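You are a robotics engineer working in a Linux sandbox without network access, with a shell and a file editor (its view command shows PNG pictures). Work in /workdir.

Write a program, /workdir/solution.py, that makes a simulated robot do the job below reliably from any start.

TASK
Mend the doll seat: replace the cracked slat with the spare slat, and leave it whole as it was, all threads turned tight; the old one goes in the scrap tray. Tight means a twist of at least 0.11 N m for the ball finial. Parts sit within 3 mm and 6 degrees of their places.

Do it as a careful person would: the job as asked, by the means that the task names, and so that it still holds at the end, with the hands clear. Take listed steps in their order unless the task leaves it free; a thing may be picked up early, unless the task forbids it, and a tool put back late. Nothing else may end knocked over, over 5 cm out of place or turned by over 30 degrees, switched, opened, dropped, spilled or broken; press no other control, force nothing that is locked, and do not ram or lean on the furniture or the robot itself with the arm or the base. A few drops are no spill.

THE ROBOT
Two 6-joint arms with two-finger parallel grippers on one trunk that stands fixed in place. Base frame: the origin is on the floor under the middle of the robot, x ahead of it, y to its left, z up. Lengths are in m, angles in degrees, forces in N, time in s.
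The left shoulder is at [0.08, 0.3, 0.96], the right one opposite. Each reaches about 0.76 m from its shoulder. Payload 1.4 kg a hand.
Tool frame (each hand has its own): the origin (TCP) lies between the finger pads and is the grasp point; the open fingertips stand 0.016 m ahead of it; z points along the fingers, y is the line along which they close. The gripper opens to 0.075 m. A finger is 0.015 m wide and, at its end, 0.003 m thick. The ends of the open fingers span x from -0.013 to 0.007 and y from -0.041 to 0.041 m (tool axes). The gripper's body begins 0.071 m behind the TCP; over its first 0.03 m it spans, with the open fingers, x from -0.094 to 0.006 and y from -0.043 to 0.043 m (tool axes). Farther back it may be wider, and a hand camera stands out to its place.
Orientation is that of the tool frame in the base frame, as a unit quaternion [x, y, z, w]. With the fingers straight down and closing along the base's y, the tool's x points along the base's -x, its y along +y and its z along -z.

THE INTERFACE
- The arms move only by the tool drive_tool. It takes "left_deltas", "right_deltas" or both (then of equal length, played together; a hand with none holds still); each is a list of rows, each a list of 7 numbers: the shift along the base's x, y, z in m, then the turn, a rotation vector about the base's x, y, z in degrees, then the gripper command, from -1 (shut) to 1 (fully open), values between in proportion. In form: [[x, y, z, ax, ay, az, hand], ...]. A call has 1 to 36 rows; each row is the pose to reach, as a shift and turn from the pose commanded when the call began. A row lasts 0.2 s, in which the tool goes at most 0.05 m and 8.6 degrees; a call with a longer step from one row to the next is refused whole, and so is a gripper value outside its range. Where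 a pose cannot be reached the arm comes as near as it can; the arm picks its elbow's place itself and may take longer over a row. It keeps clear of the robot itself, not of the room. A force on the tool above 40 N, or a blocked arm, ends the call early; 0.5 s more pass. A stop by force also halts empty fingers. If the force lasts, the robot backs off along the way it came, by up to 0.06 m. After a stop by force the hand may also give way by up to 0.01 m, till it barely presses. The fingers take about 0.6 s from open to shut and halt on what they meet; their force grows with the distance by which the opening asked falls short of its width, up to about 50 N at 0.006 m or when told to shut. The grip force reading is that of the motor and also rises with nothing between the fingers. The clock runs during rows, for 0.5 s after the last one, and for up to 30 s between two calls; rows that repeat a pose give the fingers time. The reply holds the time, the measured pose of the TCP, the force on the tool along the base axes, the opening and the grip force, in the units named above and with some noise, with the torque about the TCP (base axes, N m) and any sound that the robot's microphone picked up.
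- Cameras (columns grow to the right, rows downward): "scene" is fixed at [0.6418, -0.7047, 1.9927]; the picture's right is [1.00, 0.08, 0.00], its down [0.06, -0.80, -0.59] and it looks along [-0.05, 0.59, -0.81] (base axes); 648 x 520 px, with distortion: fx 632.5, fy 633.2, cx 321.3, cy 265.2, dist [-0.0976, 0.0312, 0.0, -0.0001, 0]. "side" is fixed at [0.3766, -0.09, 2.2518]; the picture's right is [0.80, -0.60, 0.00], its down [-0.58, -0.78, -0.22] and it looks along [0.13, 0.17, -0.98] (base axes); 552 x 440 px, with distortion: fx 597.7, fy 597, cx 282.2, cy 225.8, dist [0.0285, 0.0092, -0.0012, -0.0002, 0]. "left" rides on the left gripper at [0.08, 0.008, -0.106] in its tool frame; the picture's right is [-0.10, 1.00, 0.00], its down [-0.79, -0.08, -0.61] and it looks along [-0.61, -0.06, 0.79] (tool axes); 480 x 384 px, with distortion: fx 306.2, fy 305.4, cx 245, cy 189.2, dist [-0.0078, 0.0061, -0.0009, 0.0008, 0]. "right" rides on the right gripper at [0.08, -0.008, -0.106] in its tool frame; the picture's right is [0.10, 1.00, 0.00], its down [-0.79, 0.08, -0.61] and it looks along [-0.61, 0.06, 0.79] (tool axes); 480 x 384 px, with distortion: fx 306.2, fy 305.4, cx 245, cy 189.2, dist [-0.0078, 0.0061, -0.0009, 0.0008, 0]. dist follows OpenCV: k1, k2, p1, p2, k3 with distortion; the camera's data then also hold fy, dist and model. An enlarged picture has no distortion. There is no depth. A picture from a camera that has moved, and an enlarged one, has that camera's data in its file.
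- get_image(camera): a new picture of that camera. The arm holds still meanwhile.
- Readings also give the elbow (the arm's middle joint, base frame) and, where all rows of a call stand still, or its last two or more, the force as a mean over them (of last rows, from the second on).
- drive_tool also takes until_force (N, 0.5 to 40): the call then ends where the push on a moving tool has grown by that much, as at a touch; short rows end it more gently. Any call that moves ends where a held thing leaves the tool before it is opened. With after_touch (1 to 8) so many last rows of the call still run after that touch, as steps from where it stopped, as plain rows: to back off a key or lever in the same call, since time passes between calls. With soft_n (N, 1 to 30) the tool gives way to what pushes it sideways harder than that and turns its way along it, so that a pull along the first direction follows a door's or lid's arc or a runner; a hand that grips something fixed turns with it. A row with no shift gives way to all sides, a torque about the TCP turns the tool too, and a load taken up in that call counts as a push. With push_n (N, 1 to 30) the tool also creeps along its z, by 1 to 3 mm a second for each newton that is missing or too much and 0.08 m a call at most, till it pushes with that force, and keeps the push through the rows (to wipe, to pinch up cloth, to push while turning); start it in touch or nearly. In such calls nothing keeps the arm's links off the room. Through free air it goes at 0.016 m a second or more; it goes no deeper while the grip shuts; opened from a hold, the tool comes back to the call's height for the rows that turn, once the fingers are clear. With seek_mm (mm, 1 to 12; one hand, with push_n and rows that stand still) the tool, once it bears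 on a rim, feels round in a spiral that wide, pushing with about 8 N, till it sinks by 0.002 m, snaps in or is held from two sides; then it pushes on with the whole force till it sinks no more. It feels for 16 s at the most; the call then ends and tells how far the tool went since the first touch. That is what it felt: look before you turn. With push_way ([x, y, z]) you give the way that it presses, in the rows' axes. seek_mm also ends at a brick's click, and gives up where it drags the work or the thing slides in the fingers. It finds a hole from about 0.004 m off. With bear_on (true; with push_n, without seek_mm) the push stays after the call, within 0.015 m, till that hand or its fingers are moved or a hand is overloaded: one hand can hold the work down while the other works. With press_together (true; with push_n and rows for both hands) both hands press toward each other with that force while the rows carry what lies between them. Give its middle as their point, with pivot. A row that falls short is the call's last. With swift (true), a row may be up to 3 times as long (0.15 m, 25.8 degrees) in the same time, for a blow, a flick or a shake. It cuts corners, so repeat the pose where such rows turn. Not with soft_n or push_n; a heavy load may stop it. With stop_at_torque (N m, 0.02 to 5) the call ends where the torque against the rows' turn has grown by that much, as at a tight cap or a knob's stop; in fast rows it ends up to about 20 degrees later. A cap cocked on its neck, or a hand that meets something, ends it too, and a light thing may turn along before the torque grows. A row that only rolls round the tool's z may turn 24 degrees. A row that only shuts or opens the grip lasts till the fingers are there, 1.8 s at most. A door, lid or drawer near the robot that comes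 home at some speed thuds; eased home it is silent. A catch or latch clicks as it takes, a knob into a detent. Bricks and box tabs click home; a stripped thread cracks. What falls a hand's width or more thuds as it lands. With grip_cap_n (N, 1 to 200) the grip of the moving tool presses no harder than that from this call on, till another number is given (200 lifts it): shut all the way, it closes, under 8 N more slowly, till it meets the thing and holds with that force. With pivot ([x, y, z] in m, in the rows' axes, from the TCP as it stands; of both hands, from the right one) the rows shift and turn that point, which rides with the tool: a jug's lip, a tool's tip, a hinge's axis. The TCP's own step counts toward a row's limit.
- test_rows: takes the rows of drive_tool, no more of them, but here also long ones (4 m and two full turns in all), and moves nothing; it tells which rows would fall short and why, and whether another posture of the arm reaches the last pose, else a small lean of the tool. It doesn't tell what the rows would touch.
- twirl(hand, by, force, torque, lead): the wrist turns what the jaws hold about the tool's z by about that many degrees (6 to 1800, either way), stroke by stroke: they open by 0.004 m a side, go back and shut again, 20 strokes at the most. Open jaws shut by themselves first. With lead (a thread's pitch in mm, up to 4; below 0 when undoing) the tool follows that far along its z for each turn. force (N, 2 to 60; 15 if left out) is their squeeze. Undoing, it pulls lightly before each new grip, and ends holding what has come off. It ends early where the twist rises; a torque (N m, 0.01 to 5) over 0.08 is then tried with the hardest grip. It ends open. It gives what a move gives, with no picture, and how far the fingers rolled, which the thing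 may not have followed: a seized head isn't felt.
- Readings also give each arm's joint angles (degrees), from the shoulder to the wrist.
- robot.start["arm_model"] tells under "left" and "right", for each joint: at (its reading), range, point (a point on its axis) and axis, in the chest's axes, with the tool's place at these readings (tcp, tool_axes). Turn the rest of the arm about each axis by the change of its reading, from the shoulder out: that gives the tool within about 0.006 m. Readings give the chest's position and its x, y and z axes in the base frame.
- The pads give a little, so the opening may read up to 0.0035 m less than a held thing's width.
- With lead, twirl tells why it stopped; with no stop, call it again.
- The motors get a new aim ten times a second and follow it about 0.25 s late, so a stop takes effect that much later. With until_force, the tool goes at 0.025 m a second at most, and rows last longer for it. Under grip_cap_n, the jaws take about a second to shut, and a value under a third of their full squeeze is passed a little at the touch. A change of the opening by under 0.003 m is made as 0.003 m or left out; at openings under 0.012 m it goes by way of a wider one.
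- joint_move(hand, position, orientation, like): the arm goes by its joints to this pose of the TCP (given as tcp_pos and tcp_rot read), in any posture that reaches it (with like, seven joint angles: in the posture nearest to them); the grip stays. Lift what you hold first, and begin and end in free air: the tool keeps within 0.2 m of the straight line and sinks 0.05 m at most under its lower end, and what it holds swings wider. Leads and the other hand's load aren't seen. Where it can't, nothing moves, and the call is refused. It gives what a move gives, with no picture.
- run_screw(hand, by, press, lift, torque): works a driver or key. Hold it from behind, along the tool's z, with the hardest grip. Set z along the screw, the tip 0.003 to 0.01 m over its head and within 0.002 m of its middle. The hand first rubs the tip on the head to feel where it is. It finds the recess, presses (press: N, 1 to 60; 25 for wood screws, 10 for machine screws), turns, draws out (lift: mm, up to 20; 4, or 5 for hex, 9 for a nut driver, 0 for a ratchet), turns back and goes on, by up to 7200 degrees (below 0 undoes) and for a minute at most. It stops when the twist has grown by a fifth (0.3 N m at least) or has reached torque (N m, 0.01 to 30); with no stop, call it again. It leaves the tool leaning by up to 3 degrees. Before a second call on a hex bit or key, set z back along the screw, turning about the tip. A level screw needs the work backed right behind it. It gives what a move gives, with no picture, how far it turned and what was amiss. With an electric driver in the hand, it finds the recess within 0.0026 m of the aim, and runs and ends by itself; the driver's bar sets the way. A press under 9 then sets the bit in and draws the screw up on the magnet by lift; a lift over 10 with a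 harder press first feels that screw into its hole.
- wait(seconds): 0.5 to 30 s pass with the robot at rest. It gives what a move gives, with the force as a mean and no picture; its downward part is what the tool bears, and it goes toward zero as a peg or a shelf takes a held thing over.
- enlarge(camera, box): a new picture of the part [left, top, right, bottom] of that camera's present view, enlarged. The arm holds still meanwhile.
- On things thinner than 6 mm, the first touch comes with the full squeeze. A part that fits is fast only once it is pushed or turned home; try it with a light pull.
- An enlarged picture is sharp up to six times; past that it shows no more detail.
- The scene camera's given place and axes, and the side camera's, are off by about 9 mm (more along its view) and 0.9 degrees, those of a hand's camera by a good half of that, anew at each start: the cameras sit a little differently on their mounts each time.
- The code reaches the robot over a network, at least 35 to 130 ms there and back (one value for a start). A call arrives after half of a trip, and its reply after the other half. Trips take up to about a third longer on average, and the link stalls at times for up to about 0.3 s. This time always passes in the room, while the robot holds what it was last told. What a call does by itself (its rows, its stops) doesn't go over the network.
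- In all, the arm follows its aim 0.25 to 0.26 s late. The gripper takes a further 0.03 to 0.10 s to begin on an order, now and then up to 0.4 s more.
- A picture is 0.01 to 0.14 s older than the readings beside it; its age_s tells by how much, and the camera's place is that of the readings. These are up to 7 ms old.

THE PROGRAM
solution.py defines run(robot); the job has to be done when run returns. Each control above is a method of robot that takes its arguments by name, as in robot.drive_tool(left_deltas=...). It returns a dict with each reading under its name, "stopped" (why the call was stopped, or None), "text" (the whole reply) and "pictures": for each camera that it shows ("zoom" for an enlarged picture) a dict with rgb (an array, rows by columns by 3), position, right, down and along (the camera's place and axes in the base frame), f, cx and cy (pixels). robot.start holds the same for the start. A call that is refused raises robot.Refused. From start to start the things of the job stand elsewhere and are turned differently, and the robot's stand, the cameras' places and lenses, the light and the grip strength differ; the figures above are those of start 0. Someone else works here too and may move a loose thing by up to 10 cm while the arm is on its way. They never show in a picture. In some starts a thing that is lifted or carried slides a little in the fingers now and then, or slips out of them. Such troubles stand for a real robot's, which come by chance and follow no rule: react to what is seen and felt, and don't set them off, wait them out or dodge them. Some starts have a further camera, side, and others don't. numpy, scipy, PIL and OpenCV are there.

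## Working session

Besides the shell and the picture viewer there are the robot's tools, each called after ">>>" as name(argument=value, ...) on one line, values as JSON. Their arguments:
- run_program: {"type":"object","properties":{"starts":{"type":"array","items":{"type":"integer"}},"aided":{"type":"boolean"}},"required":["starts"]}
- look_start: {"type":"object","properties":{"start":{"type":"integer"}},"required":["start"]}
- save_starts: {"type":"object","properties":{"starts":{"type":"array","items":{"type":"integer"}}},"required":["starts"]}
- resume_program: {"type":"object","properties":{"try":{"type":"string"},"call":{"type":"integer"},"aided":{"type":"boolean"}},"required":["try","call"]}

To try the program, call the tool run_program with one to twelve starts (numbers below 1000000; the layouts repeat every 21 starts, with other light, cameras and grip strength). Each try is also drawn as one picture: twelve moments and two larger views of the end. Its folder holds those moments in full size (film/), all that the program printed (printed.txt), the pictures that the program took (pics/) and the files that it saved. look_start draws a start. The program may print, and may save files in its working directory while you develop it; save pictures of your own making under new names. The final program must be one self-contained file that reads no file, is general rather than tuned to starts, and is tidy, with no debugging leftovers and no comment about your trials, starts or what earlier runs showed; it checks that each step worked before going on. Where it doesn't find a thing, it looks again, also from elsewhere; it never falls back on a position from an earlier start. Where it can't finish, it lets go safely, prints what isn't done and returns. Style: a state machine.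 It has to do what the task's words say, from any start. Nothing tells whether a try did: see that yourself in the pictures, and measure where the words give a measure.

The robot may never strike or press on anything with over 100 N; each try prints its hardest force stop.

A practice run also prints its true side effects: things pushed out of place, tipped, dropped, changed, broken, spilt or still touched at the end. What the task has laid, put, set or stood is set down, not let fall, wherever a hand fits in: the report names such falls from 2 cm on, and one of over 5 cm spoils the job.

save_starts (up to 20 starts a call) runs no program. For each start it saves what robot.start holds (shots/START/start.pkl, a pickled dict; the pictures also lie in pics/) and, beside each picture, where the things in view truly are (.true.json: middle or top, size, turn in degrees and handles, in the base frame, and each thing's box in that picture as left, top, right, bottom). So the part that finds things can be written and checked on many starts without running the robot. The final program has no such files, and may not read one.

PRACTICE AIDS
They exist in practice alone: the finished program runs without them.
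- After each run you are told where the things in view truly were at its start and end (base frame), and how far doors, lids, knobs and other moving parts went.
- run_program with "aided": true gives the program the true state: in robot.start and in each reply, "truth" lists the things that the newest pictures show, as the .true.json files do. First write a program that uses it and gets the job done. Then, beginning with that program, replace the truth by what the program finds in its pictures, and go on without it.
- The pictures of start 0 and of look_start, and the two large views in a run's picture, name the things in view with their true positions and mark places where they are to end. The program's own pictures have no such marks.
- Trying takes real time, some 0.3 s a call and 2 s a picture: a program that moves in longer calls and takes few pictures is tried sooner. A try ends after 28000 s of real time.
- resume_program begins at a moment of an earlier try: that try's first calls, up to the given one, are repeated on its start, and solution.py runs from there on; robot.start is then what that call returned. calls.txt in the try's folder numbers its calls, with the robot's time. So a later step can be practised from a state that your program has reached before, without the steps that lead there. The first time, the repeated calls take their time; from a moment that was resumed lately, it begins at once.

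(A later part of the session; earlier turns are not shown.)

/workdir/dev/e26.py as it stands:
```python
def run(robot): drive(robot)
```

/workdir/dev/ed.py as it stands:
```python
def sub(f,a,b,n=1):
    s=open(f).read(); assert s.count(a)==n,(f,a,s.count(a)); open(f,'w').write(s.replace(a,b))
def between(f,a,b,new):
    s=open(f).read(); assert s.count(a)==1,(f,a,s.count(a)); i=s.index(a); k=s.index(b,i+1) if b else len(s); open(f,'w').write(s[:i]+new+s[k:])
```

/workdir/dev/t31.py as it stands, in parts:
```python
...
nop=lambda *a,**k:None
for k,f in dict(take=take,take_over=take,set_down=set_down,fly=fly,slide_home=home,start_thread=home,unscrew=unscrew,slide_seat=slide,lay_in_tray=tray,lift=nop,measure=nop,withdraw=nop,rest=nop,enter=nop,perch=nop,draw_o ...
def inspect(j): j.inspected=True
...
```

```bash
cd /workdir/dev; sed -n 401,760p p6_work.py; cat xdev.py
```

```text
        arm.move(self.tool_for(part, poised()), speed=0.03)
        self.look()
        self.align(part, poised, tolerance, part.kind.reach, rise=12 * MM)
        arm.touch_down()
        self.look()
        note("down", mmdeg(gap(stand.world @ local, part.world))); tr(arm.link, part.name[-4:])  # dev
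        if part.world[2, 3] - place[2, 3] > 0.018:
            raise Trouble(f"something is in the way of the {part.name}")
        arm.believe(raised(arm.tool, place[2, 3] - part.world[2, 3]), arm.joints())
        arm.body.place(arm.tool)
        self.let_go(part, self.scene.put_aside)

    def let_go(self, part, settle):
        """Open, rise off the part and see that it stays."""
        arm = self.arm
        arm.set_opening(arm.opening + MARGIN + 1.5 * MM)
        settle(part)
        self.focus = part.landmark
        arm.move(self.leaned(raised(arm.tool, 0.03)), speed=0.06)
        if not part.unsure:
            self.look()

    def lower_and_open(self, part):
        """Put the part down beside the stand, or in the tray, by touch alone."""
        arm, scene = self.arm, self.scene
        spot = carry(scene.stand.world, [0, 0.2, 0]) if arm.side == "left" else scene.tray.world[:3, 3]
        above = pose(spot, (turn(z=azimuth(arm, spot) + 180 - heading(arm.tool)) @ arm.tool)[:3, :3])
        self.fly(above)
        arm.move(self.leaned(above, TABLE + 0.045), speed=0.05)
        arm.touch_down(12)
        arm.set_opening(arm.opening + MARGIN)
        scene.lose(part)

    def lay_in_tray(self, slat):
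        """Set the slat in the hand down in the tray, whichever way up it is held."""
        arm, scene, tray = self.arm, self.scene, self.scene.tray
        rests = np.eye(4), UPSIDE_DOWN, slat.kind.lying, slat.kind.lying @ turn(z=180)
        rest = max(rests, key=lambda frame: tilt(frame @ slat.grip))

        def tool(place, height):
            return self.leaned(self.tool_for(slat, tray.world @ place), TABLE + height)

        def room(place):
            try:
                space = scene.clearance(tool(place, 0.016), slat.width(slat.grip) + MARGIN, [(slat, slat.grip)])
                in_view = arm.sees(tool(place, 0.05), tray.world[:3, 3])
            except Trouble:
                return -1.0
            return min(space, 0.012) + 0.008 * in_view - 0.1 * np.linalg.norm(place[:2, 3])

        out = turn(z=azimuth(arm, tray.world[:3, 3]) - heading(tray.world))
        spots = product((0, 0.02), (-0.015, 0, 0.015), (-105, -90, -75, -30, 0, 30, 75, 90, 105, 150, 180, 210))
        place = max((out @ shift(-back, side) @ turn(z=yaw) @ rest for back, side, yaw in spots), key=room)
        note("tray place", mmdeg(gap(rest, place)), room(place))  # dev
        self.travel(lambda: tool(place, 0.05), tray)
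        self.measure(slat)
        arm.move(tool(place, 0.012), speed=0.04)
        arm.touch_down()
        self.look()
        tr(arm.link, "crack")  # dev
        x, y, z = carry(inverse(tray.world) @ slat.world, [0, 0, 0.017])
        if abs(x) > 0.06 or abs(y) > 0.05 or z > 0.04:
            raise Trouble(f"the {slat.name} is not down in the tray")
        arm.set_opening(arm.opening + MARGIN + 4 * MM)
        slat.hang(SCRAPPED, None, None)
        arm.move(arm.tool @ shift(z=-0.015), self.leaned(raised(arm.tool @ shift(z=-0.03), 0.05)), speed=0.05)

    def take_over(self, part, grip):
        """Grip the part that the other hand holds out."""
        arm, self.focus = self.arm, part
        arm.set_opening(part.width(grip) + 2 * MARGIN)
        self.fly(part.world @ grip @ shift(z=-0.08))
        self.look(blur=24.0)
        for distance in (0.04, 0.0):
            arm.move(part.world @ grip @ shift(z=-distance), speed=0.05)
            self.look()
        self.align(arm.body, lambda: part.world @ grip, 3 * MM, rise=2.5 * MM)
        self.clasp(part, grip)
        self.look()
        self.hold(part)

    def withdraw(self):
        """Open the empty hand a little more, back it off whatever it is near and take it to its rest."""
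        arm = self.arm
        arm.set_opening(arm.opening + MARGIN * (1.0 if tilt(arm.tool) > 130 else 1.8))
        arm.move(self.leaned(arm.tool @ shift(z=-0.06)), speed=0.06)
        self.rest()

    def slide_seat(self, place):
        """Take the seat by its top rail and slide it to this place."""
        arm, scene, rail = self.arm, self.scene, self.scene.rail
        frames = [rail.world, place @ rail.home]
        grips = [grip for grip in SEAT_GRIPS if self.suits(rail, grip, frames[:1])]
        if not grips:
            raise Trouble("the seat is out of reach")
        self.close_on(rail, max(grips, key=lambda grip: min(EASY, self.reach(grip, frames))))
        riding = inverse(arm.tool) @ scene.seat.world
        arm.move(raised(place @ inverse(riding), 1 * MM), speed=0.02)
        arm.relax()
        now = arm.tool @ riding
        scene.seat.place(on_table(*now[:2, 3], heading(now)), sigma=scene.seat.sigma)
        self.let_go(rail, scene.put_home)
        tr(arm.link, "frame")  # dev

    # ---- looking the seat over

    def face_seat(self, choice):
        """Look at the seat's back from one of the sides that the arm reaches; gives the fit with an enlargement."""
        arm, seat = self.arm, self.scene.seat
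        middle = shift(*carry(seat.world, [0, 0, 0.118]))
        tools = [middle @ fingers_down(heading(seat.world) + side + askew, 25) @ shift(0.017, 0, -0.15)
                 for askew in (0, -20, 20, -35, 35) for side in (-90, 90)]
        tools = [tool for tool in tools if arm.room(tool) > 8] or tools
        self.focus = seat
        self.fly(tools[choice % len(tools)])
        self.look(blur=16.0)
        return self.look((seat, (0, 0, 0.118), 2.5))

    # ---- putting parts into the seat

    def enter(self, part, home):
        """Start the bar in the hand into its grooves or on to its studs."""
        arm, scene, kind = self.arm, self.scene, part.kind
        away = turn(z=180 * (part.grip[0, 0] > 0))
        clear = STUD_TOP - kind.entry + 0.007

        def over(height, cocked=np.eye(4)):
            frame = raised(home, kind.entry + height - home[2, 3])
            return scene.seat.world @ frame @ away @ cocked @ inverse(away)

        def ends():
            """How high over the entry the part's two ends are."""
            return carry(inverse(over(0)) @ part.world, [(-kind.reach, 0, 0), (kind.reach, 0, 0)])[:, 2]

        def poised(x, y):
            return self.swing(part, ends().min()) @ over(0.003, shift(x * MM, y * MM) @ kind.lead)

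        self.travel(lambda: self.tool_for(part, over(clear + 0.007)), scene.seat)
        self.measure(part)
        for offset in kind.offsets:
            self.align(part, lambda: over(clear), 1.5 * MM, kind.reach, rise=3 * MM)
            arm.move(self.tool_for(part, over(0.004, kind.lead)), speed=0.02)
            self.measure(part)
            self.align(part, partial(poised, *offset), 0.3 * MM, kind.reach, self.details(part))
            push = np.zeros(6)
            if kind is SLATS:
                arm.sink(ends().min() + 4.5 * MM)
                self.measure(part)
                note("half", mmdeg(gap(over(0), part.world)), ends() * 1e3); tr(arm.link, part.name[-4:], "frame")  # dev
                push = self.wrist_step(part, np.r_[(part.world @ away)[:3, 0] * 5 * MM, 0, 0, 0])
            arm.sink(ends().max() + 7 * MM, push)
            self.measure(part)
            note("sunk", offset, mmdeg(gap(np.eye(4), inverse(over(0) @ away) @ part.world @ away)), ends() * 1e3); tr(arm.link, part.name[-4:], "frame")  # dev
            if ends().max() < -3.5 * MM:
                return
            arm.move(raised(arm.tool, 0.008), speed=0.02)
            arm.move(self.tool_for(part, over(clear)), speed=0.02)
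            self.measure(part)
        raise Trouble(f"the {part.name} does not go in")

    def perch(self, finial, home):
        """Set the finial on its stud: each time that it lands on the stud's tip, see how far off it is and hop over."""
        arm, scene, landings, sights = self.arm, self.scene, [], []
        away = turn(z=heading(finial.grip) + 180)

        def over(height):
            return scene.seat.world @ raised(home, STUD_TOP + height - home[2, 3]) @ away

        def poised():
            return self.swing(finial, 0.007) @ over(0.008) @ shift(0, 2 * MM) @ inverse(away)

        self.travel(lambda: self.tool_for(finial, raised(poised(), 0.008)), scene.seat)
        self.measure(finial)
        self.align(finial, poised, 1.2 * MM, rise=2.5 * MM)
        for _ in range(7):
            arm.touch_down()
            self.measure(finial)
            eye, foot = carry(inverse(over(0)), [carry(arm.body.world, arm.mount[:3, 3]), finial.world[:3, 3]])
            slant = (foot - eye)[:2] / (eye - foot)[2]
            landings.append(arm.joints())
            sights.append(foot[:2] + slant * foot[2])
            levels = np.array([carry(arm.forward(angles)[0], finial.local[:3, 3])[2] for angles in landings])
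            depths = np.maximum(np.percentile(levels, 80) - levels, 0)
            spots = sights + depths[:, None] * slant
            aim = likely_stud(spots, depths, slant[0])
            note("PECK", foot * 1e3, "spot", spots[-1] * 1e3, "cot %.2f drop %.2f" % (slant[0], 1e3 * depths[-1]), "next", aim * 1e3); tr(arm.link, "finial", "frame")  # dev
            caught = len(sights) > 2 and np.ptp(sights[-3:], axis=0).max() < 0.5 * MM and sights[-1][0] < -2 * MM * slant[0]
            if abs(foot[1]) < 1.2 * MM and (caught or depths[-1] > 1.8 * MM):
                return
            arm.nudge(np.eye(6)[1] * 4.5 * MM / arm.jacobian(finial.world[:3, 3])[2, 1])
            arm.nudge(self.wrist_step(finial, np.r_[over(0)[:3, :2] @ (aim - spots[-1]), 0, 0, 0]))
        raise Trouble(f"the {finial.name} does not go on its stud")

    def slide_home(self, part, home):
        """Lower the entered part to its place and let go of it."""
        arm, scene = self.arm, self.scene
        stalls = 0
        while (height := scene.on_seat(part)[2, 3]) > home[2, 3] + 7 * MM:
            step = min(0.03, height - home[2, 3] - 2 * MM)
            self.glide(part, home, height - step, stalls > 0)
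            self.look(blur=10.0)
            note("home", mmdeg(gap(home, scene.on_seat(part)))); tr(arm.link, part.name[-4:], "frame")  # dev
            if height - scene.on_seat(part)[2, 3] < step / 4:
                stalls += 1
                if stalls > 2:
                    raise Trouble(f"the {part.name} sticks on its way down")
                arm.move(raised(arm.tool, 0.005), speed=0.02)
                self.measure(part)
        arm.touch_down()
        self.look()
        note("home", mmdeg(gap(home, scene.on_seat(part)))); tr(arm.link, part.name[-4:], "frame")  # dev
        if scene.on_seat(part)[2, 3] - home[2, 3] > 8 * MM:
            raise Trouble(f"the {part.name} sticks short of its place")
        self.let_go(part, scene.put_home)

    # ---- threads

    def sweep(self, finial):
        """The pitch of the hand that gives the longest stroke round this finial, with the stroke's two headings."""
        arm, seat, best = self.arm, self.scene.seat.world, None
        frames = [shift(*raised(seat @ finial.home, rise)[:3, 3]) for rise in (0, 0.018)]
        middle = azimuth(arm, frames[0][:3, 3])
        for pitch in (0, 10, 20, 30, 36):
            half = 0
            while half < 85 and all(arm.at_ease(frame @ ball_grip(middle + side * (half + 5), pitch))
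                                    for frame in frames for side in (-1, 0, 1)):
                half += 5
            if best is None or half > best[0] + 5:
                best = half, pitch
            if half >= 80:
                break
        return best[1], middle - best[0], middle + best[0]

    def surround(self, finial, sense):
        """Bring the open fingers about the ball, ready for a stroke in this sense; gives the stroke's angle."""
        arm, scene = self.arm, self.scene
        pitch, *ends = self.sweep(finial)
        if ends[1] - ends[0] < 30:
            raise Trouble(f"the {finial.name} is out of reach")
        yaw = ends[0] if sense > 0 else ends[1]

        def round_ball(angle):
            return shift(*finial.world[:3, 3]) @ ball_grip(angle, pitch)

        if np.linalg.norm(arm.tool[:3, 3] - carry(finial.world, BALL)) > 0.02:
            arm.set_opening(0.04)
            self.travel(lambda: raised(round_ball(yaw), 0.03), scene.seat)
        else:
            arm.set_opening(0.037)
            out = azimuth(arm, finial.world[:3, 3])
            now = out + wrap(heading(arm.tool) + 180 - out)
            arm.move(*map(round_ball, np.linspace(now, yaw, int(abs(now - yaw) / 7.4) + 2)[1:]))
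            self.look()
        self.align(arm.body, lambda: round_ball(yaw), 2.0 * MM, rise=3.0 * MM)
        note("height", round(finial.local[2, 3] * 1e3, 2), round(finial.undone * 1e3, 2), pitch, round(ends[1] - ends[0])); tr(arm.link, "finial", "frame")  # dev
        return sense * (ends[1] - ends[0])

    def stroke(self, finial, angle, force):
        """Grip the finial for a turn, which also draws the seat back if it has wandered."""
        self.clasp(finial, np.eye(4), force)
        pull = (carry(self.scene.work_place, finial.home[:3, 3]) - finial.world[:3, 3]) * [1, 1, 0]
        length = np.clip(np.linalg.norm(pull) - 2.5 * MM, 0, (6 if 1 * MM < finial.undone < THREAD - 1.5 * MM else 3) * MM)
        length *= finial.undone > 0.3 * MM
        return Stroke(self.arm, carry(finial.world, BALL), angle, pull * length / (np.linalg.norm(pull) + 1e-9))

    def turned(self, finial, angle):
        """Book a turn of the finial along its thread."""
        finial.undone += PITCH * angle / 360
        lowest = finial.home[2, 3]
        self.scene.put_home(finial, np.clip(finial.local[2, 3] + PITCH * angle / 360, lowest, lowest + THREAD))

    def unscrew(self, finial):
        """Turn the finial off its stud; ends with it in the hand."""
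        for _ in range(100):
            angle = self.surround(finial, 1)
            still_on = 360 * (THREAD - 0.22 * MM - finial.undone) / PITCH
            if 15 < still_on < angle < still_on + 100:
                angle = still_on
            stroke = self.stroke(finial, angle, HARD if finial.tight else GENTLE)
            if finial.tight:
                stroke.advance(0.5, PRESS)
                stroke.advance(20, PRESS)
                finial.tight = False
            stroke.advance(angle, 2, ease=True)
            self.turned(finial, stroke.done)
            if finial.undone > THREAD - 0.5 * MM and self.comes_off(finial):
                return self.clasp(finial, finial.grip)
            finial.tight = finial.undone > THREAD + 0.2 * MM
            if finial.undone > 1.7 * THREAD:
                break
        finial.undone = THREAD / 2
        raise Trouble(f"the {finial.name} does not come off")

    def comes_off(self, finial):
        """Whether the gripped finial is off its thread; if it may be, a small lift shows whether the seat stays behind."""
        arm, scene, lowest = self.arm, self.scene, finial.home[2, 3]
        self.look()
        before, begin = finial.local[2, 3], arm.tool
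        for _ in range(2):
            self.measure(finial)
        seen = scene.on_seat(finial)[2, 3] - lowest
        aside = (finial.world[:3, 3] - carry(scene.seat.world, finial.home[:3, 3])) @ (arm.tool @ arm.mount)[:3, 0]
        note("seen", round(finial.undone * 1e3, 2), mmdeg(gap(finial.home, scene.on_seat(finial)))[:3], round(aside * 1e3, 1)); tr(arm.link, "finial", "frame")  # dev
        if finial.undone > THREAD - 0.18 * MM or seen > THREAD + 2.2 * MM or abs(aside) > 1.6 * MM:
            arm.move(raised(arm.tool, 0.008), speed=0.02)
            height = scene.apart(finial, self.look(*self.details(finial), blur=12.0))[2, 3] - lowest
            note("lift", round(height * 1e3, 1)); tr(arm.link, "finial", "frame")  # dev
            if height > min(seen + 3 * MM, THREAD + 5 * MM):
                return True
            arm.move(begin, speed=0.02)
        scene.put_home(finial, before)
        return False

    def start_thread(self, finial):
        """Give the entered finial its first turn before the fingers leave it."""
        self.scene.put_home(finial, finial.home[2, 3] + THREAD)
        finial.undone = THREAD
        _, *ends = self.sweep(finial)
        stroke = self.stroke(finial, ends[0] - ends[1], GENTLE)
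        stroke.advance(ends[1] - ends[0], 4, ease=True)
        self.turned(finial, stroke.done)
        if self.comes_off(finial):
            raise Trouble(f"the {finial.name} has not caught on its thread")

    def screw(self, finial):
        """Turn the finial down its stud till it is tight, and leave it."""
        while finial.undone > 1.0 * MM:
            angle = max(self.surround(finial, -1), -360 * (finial.undone - 0.9 * MM) / PITCH)
            stroke = self.stroke(finial, angle, GENTLE)
            stroke.advance(angle, 4, ease=True)
            self.turned(finial, stroke.done)
        angles, idle = self.idle_twist(finial)
        while not finial.tight:
            if finial.undone < -4 * MM:
                raise Trouble(f"the {finial.name} does not get tight")
            stroke, felt = self.stroke(finial, self.surround(finial, -1), HARD), [0.0]
            while not stroke.finished and not finial.tight:
                twist = stroke.advance(np.clip((TIGHT - felt[-1]) / THREAD_RATE * 0.7, 2.5, 12), PRESS)
                felt.append(twist - np.interp(-stroke.done, angles, idle))
                finial.tight = min(felt[-2:]) > 0.85 * TIGHT and felt[-1] > TIGHT
            note("felt", round(stroke.done), np.array(felt[1:]))  # dev
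            self.arm.relax()
            self.turned(finial, stroke.done)
        self.let_go(finial, self.scene.put_home)
        tr(self.arm.link, "finial", "frame")  # dev

    def idle_twist(self, finial):
        """What the wrist's own friction reads along a stroke with open fingers, by angle."""
        angle = self.surround(finial, -1)
        stroke, readings = Stroke(self.arm, carry(finial.world, BALL), angle, np.zeros(3)), []
        while not stroke.finished:
            twist = stroke.advance(12, 0)
            readings.append((-stroke.done, twist))
        note("idle", np.array(readings)[:, 1])  # dev
        return np.transpose(readings)
import pickle,io,base64,time,traceback
np.set_printoptions(precision=2,suppress=True,linewidth=200)
def mmdeg(e): return np.r_[e[:3]*1e3,e[3:]/DEG].round(2)
NOW=[0];SHOT=[0];DRAW=[True];PROF={}
def log(*a):
    with open('log.txt','a') as f: print(*a,file=f)
def note(*a): log(f'{NOW[0]:.0f}',*a)
def show(fit,scene,arm):
    SHOT[0]+=1;n=arm.link.robot.n
    if DRAW[0]:
        ims=[cv2.resize(draw(fit,v,1),(480,384)) for v in fit.views];cv2.imwrite(f'f{n:04d}.jpg',np.hstack(ims))
    names=[('seat',scene.seat),('stand',scene.stand),('tray',scene.tray)]+[(p.name.replace(' ','')[:6],p) for p in scene.parts]
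    S=[(k,*fit.support(b)) for k,b in names]
    log(f'      look#{n}',(arm.error/DEG).round(1),'seat',(scene.seat.world[:2,3]*1e3).round(),round(heading(scene.seat.world)),' '.join(f'{k}:{a}/{b}' for k,a,b in S if b))
def rep(tag,a): log(tag,NOW[0],a.side,(a.tool[:3,3]*1e3).round(1),'F',a.reading('force'),'M',a.reading('moment'),'op',a.opening,a.reading('grasp_force'))
def keep(name,arm,box=None):
    p=arm.link.picture(arm.side,box)
    pickle.dump(dict(pic=dict(p),tool=arm.tool,mount=arm.mount,opening=arm.opening,neutral=arm.neutral,read={k:v for k,v in arm.link.readings.items() if k not in('pictures','text')}),open(name+'.pkl','wb'))
    cv2.imwrite(name+'.png',p['rgb'][...,::-1])
def szoom(link,name,P,half=54,cam='scene'):
    p=link.robot.get_image(camera=cam)['pictures'][cam]
    L=carry(inverse(camera_pose(p)),P);u,v=L[:2]/L[2]*p['f']+[p['cx'],p['cy']];h,w=p['rgb'].shape[:2];hv=half*h/w
    u=np.clip(u,half,w-half);v=np.clip(v,hv,h-hv);z=link.picture(cam,[u-half,v-hv,u+half,v+hv]);cv2.imwrite(name+'.png',z['rgb'][...,::-1])
def _names(): return {id(v):k for k,v in globals().items() if isinstance(v,type) and v.__module__==Body.__module__ or k in('FRAME','STAND','TRAY','SLATS','RAILS','FINIALS')}
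class Wrap:
    def __init__(s,r,n=0): s.r=r;s.n=n;s.start=r.start;s.Refused=r.Refused;s.truth=[];s.seen=[]
    def __getattr__(s,k):
        def f(**a):
            s.n+=1;t=time.time();drop=k=='drive_tool' and inject(a);r=getattr(s.r,k)(**a)
            if drop: r=dict(r,stopped='the held thing left the tool (injected)')
            e=PROF.setdefault(k,[0,0]);e[0]+=1;e[1]=round(e[1]+time.time()-t,1)
            NOW[0]=r.get('time_s',NOW[0])
            if k=='get_image': s.truth=r.get('truth',[]);s.seen+=[t for t in s.truth if 'centre' in t]
            for key in r:
                if key not in KEYS and r[key] is not None and not key.startswith(('left_','right_')) and not any(w in key for w in('joints allow','taken','every row','times;')): log('   REPLY',s.n,key,str(r[key])[:200])
            return r
        return f
KEYS={'time_s','pictures','text','truth','chest position','chest axes'}
def checkpoint(job,tag=''):
    N=_names();rb=job.link.robot
    class P(pickle.Pickler):
        def persistent_id(s,o): return 'robot' if o is rb else N.get(id(o))
    job.link.readings={k:v for k,v in job.link.readings.items() if k!='pictures'}
    with open(f'cp_{rb.n}.pkl','wb') as f: P(f).dump(job)
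    log(f'## cp {rb.n} {tag} t={job.link.readings["time_s"]}')
def restore(robot):
    rb=Wrap(robot,CP_N)
    class U(pickle.Unpickler):
        def persistent_load(s,k): return rb if k=='robot' else globals()[k]
    j=U(io.BytesIO(base64.b64decode(CP))).load();return patch(j)
def patch(j):
    s=j.scene
    for a in s.arms: a.__dict__.setdefault('usual',(a.error,a.offset))
    for t in (s.seat,s.stand,s.tray,*s.parts):
        if not hasattr(t,'stray'): t.last_seen,t.stray=t.world[:2,3],(0.2 if j.seat_place is not None else np.inf)
    for p in s.parts:
        p.__dict__.setdefault('unsure',False);p.shape=p.kind.shape
    return j
def dumpviews(arm,shots):
    checkpoint(JOB[0],'views');pickle.dump(([(s.arm.side,s.angles,s.opening,dict(s.picture)) for s in shots],arm.link.robot.truth),open(f'views_{arm.link.robot.n}.pkl','wb'))
def tr(link,*names):
    near=np.array(link.readings['left_tcp_pos'])
    r=[(t['name'][:7],*(np.array(t['centre'])*1e3).round().astype(int).tolist(),t['yaw'],t['tilt']) for t in link.robot.truth if any(n in t['name'] for n in names) and 'centre' in t and 'stand' not in t['name'] and ('slat' not in names or np.linalg.norm(t['centre']-near)<.06 or 'frame' in t['name'])]
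    if r: log('      truth',*r)


JOB=[None];STEP=['',0];DROPS=[];UNTIL=None
def inject(a):
    j=JOB[0]
    if not j or not DROPS: return False
    for w in (j.left,j.right):
        rows=a.get(w.arm.side+'_deltas')
        if rows and w.load and len(rows)>=4 and np.linalg.norm(rows[-1][:3])>.01 and rows[0][6]<-.99:
            STEP[1]+=1
            for d in DROPS:
                if d[0] in STEP[0] and d[1]==STEP[1]:
                    DROPS.remove(d);k=min(max(1,int(len(rows)*d[2])),28);op=2*(w.arm.opening+.012)/.075-1
                    a[w.arm.side+'_deltas']=rows[:k]+[rows[k-1][:6]+[op]]*4+[rows[k-1][:6]+[-1.0]]*3
                    log('DROP',d,w.load.name,(w.arm.tool[:3,3]*1e3).round(),(np.array(rows[k-1][:3])*1e3).round());return True
    return False
def dumpshots(job,shots):
    rb=job.link.robot;T={}
    for t in rb.seen: T[(t['name'],*np.round(np.array(t['centre'])*200))]=t
    checkpoint(job,'shots')
    pickle.dump(([(s.arm.side,s.angles,s.opening,dict(s.picture)) for s in shots],list(T.values())),open(f'shots_{rb.n}.pkl','wb'))
    if job.seat_place is not None: log('      truth',*[(t['name'][:7],*(np.array(t['centre'])*1e3).round().astype(int).tolist(),t['yaw'],t['tilt']) for t in T.values() if t['centre'][2]<.8 and t['tilt']>5])
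def stop_here(job,step):
    tag=step[0].__name__+' '+' '.join(getattr(a,'name','') for a in step[1:])
    if UNTIL and UNTIL in tag: return True
    JOB[0]=job;STEP[:]=tag,0;job.link.robot.seen=[];checkpoint(job,tag)
def drive(robot,until=None,job=None):
    global UNTIL
    UNTIL=until or UNTIL
    j=job or (restore(robot) if CP else Job(Wrap(robot)))
    try: j.run()
    except Exception as e:
        log('EXC',traceback.format_exc()[-1500:]);print('EXC',repr(e)[:200])
        return None
    checkpoint(j,'end');log(PROF);return j
```

```bash
cd /workdir/dev; cat p4_arm.py
```

```text
# ---------------------------------------------------------------- the arms

JOINTS = [0, 1, 3, 4, 5, 6]
STIFFNESS = np.array([80.0, 80.0, 80.0, 10.0, 10.0, 10.0])
PLAY = np.array([0.2, 0.03, 0.08, 0.0, 0.13, 0.06]) * DEG
USUAL_LAG = np.array([[0.4, 1.25, 0.85, 1.15, 1.05, 1.0], [-0.35, -1.65, -1.3, -1.2, -1.0, -1.05]]) * DEG
TOUCH = 2.5     # the push, in N, beyond what it takes to get the shoulder moving
FULL_OPENING = 0.075
FINGERTIP = np.array([0.0062, 0.0015, 0.0155])


class Trouble(Exception):
    """A step did not work out."""


class Chain:
    """An arm's kinematics, from the model that the robot gives."""

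    def __init__(self, start, side):
        model, chest = start["arm_model"][side], np.array(start["chest position"])
        self.zero = np.radians(model["at"])[JOINTS]
        self.limits = np.radians(model["range"])[JOINTS]
        self.points = np.array(model["point"])[JOINTS] + chest
        axes = np.array(model["axis"])[JOINTS]
        self.axes = axes / np.linalg.norm(axes, axis=1, keepdims=True)
        self.tip = pose(np.array(model["tcp"]) + chest,
                        Rotation.from_matrix(np.array(model["tool_axes"]).T).as_matrix())

    def forward(self, angles):
        """The tool's pose and its Jacobian."""
        frame, axes, points = np.eye(4), [], []
        for axis, point, angle in zip(self.axes, self.points, angles - self.zero):
            axes.append(frame[:3, :3] @ axis)
            points.append(carry(frame, point))
            spin = rotation(axis * angle)
            frame = frame @ pose(point - spin @ point, spin)
        frame = frame @ self.tip
        return frame, np.vstack([np.cross(axes, frame[:3, 3] - np.array(points)).T, np.transpose(axes)])

    def solve(self, goal, seed=None):
        """Joint angles for a tool pose, or None."""
        if seed is None:
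            seed = self.zero.copy()
            out = goal[:3, 3] - self.points[0]
            swing = np.arctan2(out[1], out[0])
            seed[0] = swing * self.axes[0, 2]
            seed[5] = wrap(heading(goal) + 180 - swing / DEG) * DEG * np.sign(self.axes[5, 2])
        angles = seed.copy()
        for _ in range(30):
            frame, jacobian = self.forward(angles)
            miss = gap(frame, goal)
            if np.linalg.norm(miss) < 1e-6:
                return angles
            step = np.linalg.solve(jacobian.T @ jacobian + 1e-6 * np.eye(6), jacobian.T @ miss)
            angles = angles + step * min(1, 0.4 / np.abs(step).max())
        return None

    def room(self, angles):
        """Degrees left to the nearest joint limit."""
        if angles is None:
            return -90.0
        return np.minimum(angles - self.limits[:, 0], self.limits[:, 1] - angles).min() / DEG


class Link:
    """The robot and its latest readings."""

    def __init__(self, robot):
        self.robot, self.readings = robot, robot.start

    def call(self, name, **arguments):
        try:
            reply = getattr(self.robot, name)(**arguments)
        except self.robot.Refused as refusal:
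            raise Trouble(f"{name} was refused: {refusal}") from refusal
        if "left_tcp_pos" in reply:
            self.readings = reply
        return reply

    def picture(self, camera, box=None):
        if box is None:
            return self.robot.get_image(camera=camera)["pictures"][camera]
        return self.robot.enlarge(camera=camera, box=[int(round(v)) for v in box])["pictures"]["zoom"]


class Arm:
    """Moves one hand by its true pose: allows for the joints' friction and for what its camera saw of their error."""

    def __init__(self, link, side):
        self.link, self.side = link, side
        self.chain = Chain(link.robot.start, side)
        self.error, self.offset, self.slack = np.zeros(6), np.zeros(3), np.zeros(6)
        self.usual = self.error, self.offset
        tie = np.block([[np.eye(6), np.zeros((6, 3))], [-self.chain.forward(self.chain.zero)[1][:3], np.eye(3)]])
        self.likely_errors = tie * np.r_[np.array([1, 1, 1.5, 3, 2.5, 2.5]) * DEG, np.full(3, 6 * MM)]
        self.doubt = self.likely_errors @ self.likely_errors.T
        self.seen_at = self.motors()
        self.lag = USUAL_LAG.copy()
        self.aim = self.motors()
        self.grip = 1.0
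        picture = link.robot.start["pictures"][side]
        self.mount = inverse(self.chain.forward(self.aim)[0]) @ camera_pose(picture)
        self.neutral, self.calibrated = None, False
        self.body = Body(self.tool)
        self.kick = np.full((2, 6), 1.3)

    def reading(self, name):
        return self.link.readings[f"{self.side}_{name}"]

    @property
    def opening(self):
        return self.reading("opening")

    def motors(self):
        """The motors' angles, refined by the finer reading of the tool's pose."""
        angles = np.radians(self.reading("joint angles"))[JOINTS]
        frame, jacobian = self.chain.forward(angles)
        read = pose(self.reading("tcp_pos"), Rotation.from_quat(self.reading("tcp_rot")).as_matrix())
        trust = np.repeat([1 / 1e-4, 1 / 6e-4], 3)
        system = np.vstack([jacobian * trust[:, None], np.eye(6) / 5e-4])
        return angles + np.linalg.lstsq(system, np.r_[gap(frame, read) * trust, np.zeros(6)], rcond=None)[0]

    def joints(self):
        return self.motors() + self.slack

    def forward(self, angles):
        """The tool's true pose and its Jacobian."""
        frame, jacobian = self.chain.forward(angles + self.error)
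        return shift(*self.offset) @ frame, jacobian

    @property
    def tool(self):
        return self.forward(self.joints())[0]

    def jacobian(self, point):
        """How each joint shifts and turns a thing at this point that goes with the hand."""
        frame, jacobian = self.forward(self.joints())
        jacobian[:3] += np.cross(jacobian[3:].T, point - frame[:3, 3]).T
        return jacobian

    def believe(self, tool, angles):
        """Take this as the tool's true pose at these angles, and share the surprise out among the arm's errors."""
        travel = min(1.0, np.abs(angles - self.seen_at).max() / (30 * DEG)) + 0.02
        self.doubt += travel * np.diag(np.r_[np.full(6, 0.25 * DEG), np.full(3, 2.5 * MM)] ** 2)
        self.seen_at = angles
        for _ in range(3):
            frame, jacobian = self.forward(angles)
            effect = np.c_[jacobian, np.eye(6, 3)]
            gain = self.doubt @ effect.T @ np.linalg.inv(effect @ self.doubt @ effect.T + 1e-9 * np.eye(6))
            change = gain @ gap(frame, tool)
            self.error, self.offset = self.error + change[:6], self.offset + change[6:]
        self.doubt -= gain @ effect @ self.doubt

    def forget(self, share):
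        """Draw the arm's errors back toward those that hold all over the table."""
        self.error = self.error + share * (self.usual[0] - self.error)
        self.offset = self.offset + share * (self.usual[1] - self.offset)

    def sees(self, tool, point):
        """Whether the camera shows this point ahead of the fingers with the tool at this pose."""
        right, down, along = carry(inverse(tool @ self.mount), point)
        return abs(right) < 0.7 * along and -0.55 * along < down < 0.3 * along

    def uncertainty(self):
        """How far off the tool may be before a look."""
        return spread(4, 4, 4, 1, 1, 1) + np.repeat([0, np.sqrt(np.trace(self.doubt[3:6, 3:6]) / 3)], 3)

    def angles_for(self, tool, seed=None):
        angles = self.chain.solve(shift(*-self.offset) @ tool, None if seed is None else seed + self.error)
        return None if angles is None else angles - self.error

    def room(self, tool):
        return self.chain.room(self.angles_for(tool))

    def at_ease(self, tool):
        """Whether the arm reaches this pose well inside its limits and with its elbow bent."""
        angles = self.angles_for(tool)
        return self.chain.room(angles) > 5 and angles[2] > 50 * DEG

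    def send(self, aims, **options):
        """Play a list of motor aims, split into rows and calls that the robot accepts."""
        aims = [np.clip(aim, self.chain.limits[:, 0] + 0.2 * DEG, self.chain.limits[:, 1] - 0.2 * DEG) for aim in aims]
        rows, last = [], self.aim
        for aim in aims:
            step = gap(self.chain.forward(last)[0], self.chain.forward(aim)[0])
            count = int(max(np.linalg.norm(step[:3]) / 0.04, np.linalg.norm(step[3:]) / (7.8 * DEG))) + 1
            rows += [last + (aim - last) * (i + 1) / count for i in range(count)]
            last = aim
        while rows:
            batch, rows = rows[:36], rows[36:]
            begin = self.chain.forward(self.aim)[0]
            steps = [gap(begin, self.chain.forward(aim)[0]) for aim in batch]
            deltas = [[*map(float, step[:3]), *map(float, step[3:] / DEG), float(self.grip)] for step in steps]
            reply = self.link.call("drive_tool", **{f"{self.side}_deltas": deltas}, **options)
            self.aim = batch[-1]
            stopped = reply["stopped"] or next((reply[key] for key in reply if "out of reach" in key), None)
            if stopped:
                self.anchor()
                return stopped
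        return None

    def anchor(self):
        """Make the commanded pose a known one again."""
        self.aim = self.motors()
        frame = self.chain.forward(self.aim)[0]
        try:
            self.link.call("joint_move", hand=self.side, position=frame[:3, 3].tolist(),
                           orientation=Rotation.from_matrix(frame[:3, :3]).as_quat().tolist(),
                           like=list(self.reading("joint angles")))
        except Trouble as trouble:
            print(trouble)

    def follow(self, path, rest=1, **options):
        """Take the motors through these angles, each aimed ahead by its friction."""
        last, ahead = self.joints(), self.aim - self.joints()
        way, run, aims = np.zeros(6), np.zeros(6), []
        mark = last.copy()
        for index, angles in enumerate(path):
            coming = path[min(index + 2, len(path) - 1)] - mark
            now = np.where(np.abs(coming) > 0.12 * DEG, np.sign(coming), way)
            run = np.where(now == way, run, 0) + np.abs(angles - last)
            way = now
            mark = np.where(way * (angles - mark) > 0, angles, mark)
            ahead = np.where(way > 0, self.lag[0] + PLAY, np.where(way < 0, self.lag[1] - PLAY, ahead))
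            if not aims and np.abs(last + ahead - self.aim).max() > 0.5 * DEG:
                aims.append(0.2 * self.aim + 0.8 * (last + ahead))
            aims.append(np.where(way == 0, self.aim, angles + ahead))
            last = angles
        stopped = self.send(aims + aims[-1:] * rest, **options)
        self.slack = np.where(way == 0, self.slack, -way * PLAY)
        if not stopped:
            seen = self.aim - self.motors()
            for row, sign in enumerate((1, -1)):
                usable = (way == sign) & (run > 0.6 * DEG) & (np.abs(seen / USUAL_LAG[row] - 1) < 0.7)
                self.lag[row, usable] += 0.35 * (seen - self.lag[row])[usable]
        return stopped

    def bear(self, path, press, ease):
        """Go on from the first of these angles through the others while pressing down; ease takes the press off again."""
        middle, half = self.lag.mean(0), (self.lag[0] - self.lag[1]) / 2
        aims = []
        for angles, motion in zip(path, np.gradient(path, axis=0)):
            load = -press * self.chain.forward(angles)[1][2] / STIFFNESS
            way = np.clip(motion / (0.05 * DEG) + np.clip(load / half, -1, 1), -1, 1)
            aims.append(angles + middle + way * half + load)
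        stopped = self.send(aims + aims[-1:] + [path[-1] + middle] * ease)
        if stopped:
            raise Trouble(f"the {self.side} arm was stopped: {stopped}")

    def plan(self, goals, speed, angles=None, turn_speed=38.0):
        """Motor angles, one set for each row, along straight lines through these tool poses."""
        angles, path = self.joints() if angles is None else angles, []
        frame = self.forward(angles)[0]
        for goal in goals:
            step = gap(frame, goal)
            seconds = max(np.linalg.norm(step[:3]) / speed, np.linalg.norm(step[3:]) / DEG / turn_speed)
            count = max(1, int(np.ceil(seconds / 0.2)))
            parts = list(np.arange(1, count + 1) / count)
            if count > 2 and goal is goals[-1]:
                parts.insert(-1, 1 - 0.3 / count)
            for part in parts:
                angles = self.angles_for(moved(frame, step * part), angles)
                if self.chain.room(angles) < -1.0:
                    raise Trouble(f"the {self.side} arm cannot reach {moved(frame, step * part)[:3, 3].round(3)}")
                path.append(angles)
            frame = goal
        return path

    def go(self, path, **options):
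        stopped = self.follow(path, **options)
        if stopped:
            raise Trouble(f"the {self.side} arm was stopped: {stopped}")

    def move(self, *goals, speed=0.1, **options):
        self.go(self.plan(goals, speed), **options)

    def nudge(self, change):
        """Step the motors by a fraction of their friction's width, with pulses of one row."""
        goal, middle, half = self.motors() + change, self.lag.mean(0), (self.lag[0] - self.lag[1]) / 2
        for _ in range(6):
            before = self.motors()
            left = np.where(change != 0, goal - before, 0)
            active = np.abs(left) > 0.035 * DEG
            if not active.any():
                break
            which = (left[active] < 0).astype(int), np.nonzero(active)[0]
            pulse = np.zeros(6)
            pulse[active] = (np.sign(left) * half)[active] * (self.kick[which] + 1.6 * np.sqrt(np.abs(left[active]) / DEG))
            self.send([np.where(active, before, goal) + middle + pulse, goal + middle])
            share = (self.motors() - before)[active] / left[active]
            self.kick[which] = np.clip(self.kick[which] + 0.2 * np.clip(0.8 - share, -1.5, 1), 0.5, 2.4)

    def sink(self, depth, push=np.zeros(6)):
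        """Lower the tool by the shoulder alone, so that no other joint breaks loose but those that push it aside."""
        angles, half = self.motors(), (self.lag[0] - self.lag[1]) / 2
        change = -depth / self.chain.forward(angles)[1][2, 1]
        parts = np.array([0, 0] * bool(push.any()) + [0, 0.35, 0.7, 1, 1])
        aims = np.tile(angles + self.lag.mean(0) + push + half * np.clip(push / (0.2 * DEG), -1, 1), (len(parts), 1))
        aims[:, 1] = angles[1] + self.lag[int(change < 0), 1] + change * parts
        self.send(aims)

    def touch_down(self, steps=6):
        """Lower the hand till it, or what it holds, rests on something."""
        lever = abs(self.forward(self.joints())[1][2, 1])
        stride = lever * (self.lag[0, 1] / 2 + TOUCH * lever / STIFFNESS[1])
        for _ in range(steps):
            height = self.tool[2, 3]
            self.sink(stride)
            note("sink", round((height - self.tool[2, 3]) * 1e3, 1), "of", round(stride * 1e3, 1))  # dev
            if height - self.tool[2, 3] < 0.3 * stride:
                return self.relax()
        raise Trouble(f"the {self.side} hand finds nothing to rest on")

    def relax(self):
        """Stop pressing on whatever the hand bears against."""
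        self.send([self.motors() + self.lag.mean(0)] * 2)

    def permits(self, tools):
        """Whether the robot would let the hand go through these poses, with room for the joints' lag."""
        begin = self.chain.forward(self.aim)[0]
        solved = [self.angles_for(tool) for tool in tools]
        if min(map(self.chain.room, solved)) < 2:
            return False
        steps = [gap(begin, shift(-0.005, 0, -0.008) @ self.chain.forward(angles)[0]) for angles in solved]
        deltas = [[*map(float, step[:3]), *map(float, step[3:] / DEG), float(self.grip)] for step in steps]
        return "fall short" not in self.link.call("test_rows", **{f"{self.side}_deltas": deltas})["text"]

    def set_opening(self, width, **options):
        self.grip = float(np.clip(2 * width / FULL_OPENING - 1, -1, 1))
        self.send([self.aim] * 2, **options)

    def close(self, force):
        self.grip = -1.0
        self.send([self.aim] * 3, grip_cap_n=float(force))
        return self.opening

    def shoot(self, box=None):
        return Shot(self, self.joints(), self.opening, self.link.picture(self.side, box))

    def calibrate(self, shots):
        """Find where the camera sits on the hand from the two open fingertips, if both show clearly."""
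        views = [shot.view(Body(np.eye(4))) for shot in shots]
        brightest = np.max([view.rgb for view in views], axis=(0, 3))
        half, rays = np.mean([shot.opening for shot in shots]) / 2 + FINGERTIP[1], []
        for side in (-1, 1):
            tip = find_tip(brightest, views[0].project([FINGERTIP[0], side * half, FINGERTIP[2]]))
            if tip is None:
                return
            rays.append(views[0].rays(tip)[0])
        reach = np.linalg.lstsq(np.c_[-rays[0], rays[1]], [0, 2 * half, 0], rcond=None)[0]
        place = FINGERTIP * [1, 0, 1] - (reach[0] * rays[0] + reach[1] * rays[1]) / 2
        if np.linalg.norm(place - self.mount[:3, 3]) < 0.02:
            self.mount[:3, 3], self.neutral = place, np.median([view.neutral for view in views], axis=0)
            self.calibrated = True


class Shot(namedtuple("Shot", "arm angles opening picture")):
    """A picture from a hand's camera and how the arm stood."""

    def tool(self):
        return Body(self.arm.forward(self.angles)[0], sigma=self.arm.uncertainty())

    def view(self, tool):
        """The picture, hung on a body that stands for the tool."""
        screens = hand_pieces(tool, self.opening) + [Body(np.eye(4), TRUNK)]
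        return View(self.picture, Body(self.arm.mount, parent=tool), self.arm.neutral, screens)


def hand_pieces(tool, opening):
    fingers = [Body(shift(y=side * opening / 2), FINGERS[side], tool) for side in (-1, 1)]
    return fingers + [Body(np.eye(4), PALM, tool)]


def hand_bodies(frame, opening):
    """A whole hand with its tool at this pose; the first body stands for the tool."""
    tool = Body(frame, WRIST)
    return [tool, *hand_pieces(tool, opening)]


def camera_pose(picture):
    axes = np.c_[picture["right"], picture["down"], picture["along"]]
    return pose(picture["position"], Rotation.from_matrix(axes).as_matrix())


def find_tip(brightness, near, reach=36):
    """The top of the dark finger that enters a window of the picture from below."""
    u, v = np.round(near).astype(int) - reach
    window = cv2.resize(brightness[v:v + 2 * reach, u:u + 2 * reach], None, fx=4, fy=4, interpolation=cv2.INTER_CUBIC)
    dark, bright = np.percentile(window[-20:], 8), np.median(window[:60])
    labels = cv2.connectedComponents((window < (dark + bright) / 2).astype(np.uint8))[1]
    counts = np.bincount(labels[-1])[1:]
    if bright < 1.5 * dark or not counts.any():
        return None
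    rows, columns = np.nonzero(labels == counts.argmax() + 1)
    top = rows.min()
    if top < 8:
        return None
    return np.array([(columns[rows < top + 5].mean() + 0.5) / 4 - 0.5 + u, top / 4 - 0.5 + v])
```

```bash
cd /workdir/dev; python3 - <<'E'
from ed import *
sub('t31.py',"face_seat=nop)","face_seat=nop,examine=lambda w,p:setattr(p,'unsure',False))",1)
E
./mk.sh e26.py; cp ../solution.py /tmp/sol_t31.py; time python3 t31.py plain; cat t48.py; cat t25.py
```

```text
0 False 16 there is no room for the spare slat 5 ['scra:ls', 'fetc:ss', 'park:ss']
1 True 29 None 8 
2 False 11 there is no room for the middle slat 4 ['park:ts', 'remo:ms', 'park:ms']
3 True 27 None 6 
4 False 16 there is no room for the spare slat 4 ['scra:ls', 'fetc:ss', 'park:ss']
5 False 16 there is no room for the spare slat 3 ['scra:ls', 'fetc:ss', 'park:ss']
6 False 11 there is no room for the middle slat 3 ['park:ts', 'remo:ms', 'park:ms']
7 False 16 there is no room for the spare slat 4 ['scra:ls', 'fetc:ss', 'park:ss']
8 False 16 there is no room for the spare slat 3 ['scra:ls', 'fetc:ss', 'park:ss']
9 True 29 None 7 
10 False 16 there is no room for the spare slat 4 ['scra:ls', 'fetc:ss', 'park:ss']
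11 True 27 None 7 
12 False 7 there is no room for the top rail 2 ['park:lf', 'remo:tr', 'park:tr']
13 False 16 there is no room for the spare slat 4 ['scra:ls', 'fetc:ss', 'park:ss']
14 False 11 there is no room for the middle slat 3 ['park:ts', 'remo:ms', 'park:ms']
15 True 27 None 6 
16 False 16 there is no room for the spare slat 5 ['scra:ls', 'fetc:ss', 'park:ss']
17 False 11 there is no room for the middle slat 3 ['park:ts', 'remo:ms', 'park:ms']
18 False 16 there is no room for the spare slat 3 ['scra:ls', 'fetc:ss', 'park:ss']
19 False 16 there is no room for the spare slat 5 ['scra:ls', 'fetc:ss', 'park:ss']
20 False 11 there is no room for the middle slat 4 ['park:ts', 'remo:ms', 'park:ms']
exec(open('t36.py').read().split("if __name__")[0])
import time
for r,s,n,c in (('053',3,1137,1084),('053',11,1215,1162),('053',10,1367,1314),('053',10,1437,1314),('053',3,994,941),('053',8,557,504)):
    S,T=pickle.load(open(f'/workdir/runs/{r}_start{s}/shots_{n}.pkl','rb'));j=cp(r,s,c);j.link.call=None
    arms={a.side:a for a in j.scene.arms};shots=[Shot(arms[k],a,o,p) for k,a,o,p in S]
    for p in j.scene.lost: p.known=True;j.scene.lose(p)
    t=time.time();print(r,s,n,[(p.name,(p.last_seen*1e3).round()) for p in j.scene.lost])
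    try: replay(j,shots)
    except Trouble as e: print(e)
    print('    truth',[(t['name'],t['centre'],t['yaw'],t['tilt']) for t in T if ('finial' in t['name'] or 'tray' in t['name']) and t['centre'][2]<.8],round(time.time()-t))
import pickle,io,sys
exec(open('/workdir/solution.py').read())
def load(f):
    class U(pickle.Unpickler):
        def persistent_load(s,k): return None if k=='robot' else globals()[k]
        def find_class(s,m,n): return globals()[n] if n in globals() and not m.startswith(('numpy','builtins','copyreg')) else super().find_class(m,n)
    return patch(U(open(f,'rb')).load())
if __name__=='__main__':
  import glob
  for r in sys.argv[1:]:
    for f in sorted(glob.glob(f'../runs/{r}/cp_*.pkl'),key=lambda f:int(f.split('_')[-1][:-4])):
        a=load(f).left.arm;print(f[-14:],a.kick.ravel(),(a.lag/DEG).ravel())
def cp(r,s,n): return load(f'/workdir/runs/{r}_start{s}/cp_{n}.pkl')
real	1m35.031s
user	1m34.615s
sys	0m0.154s
```

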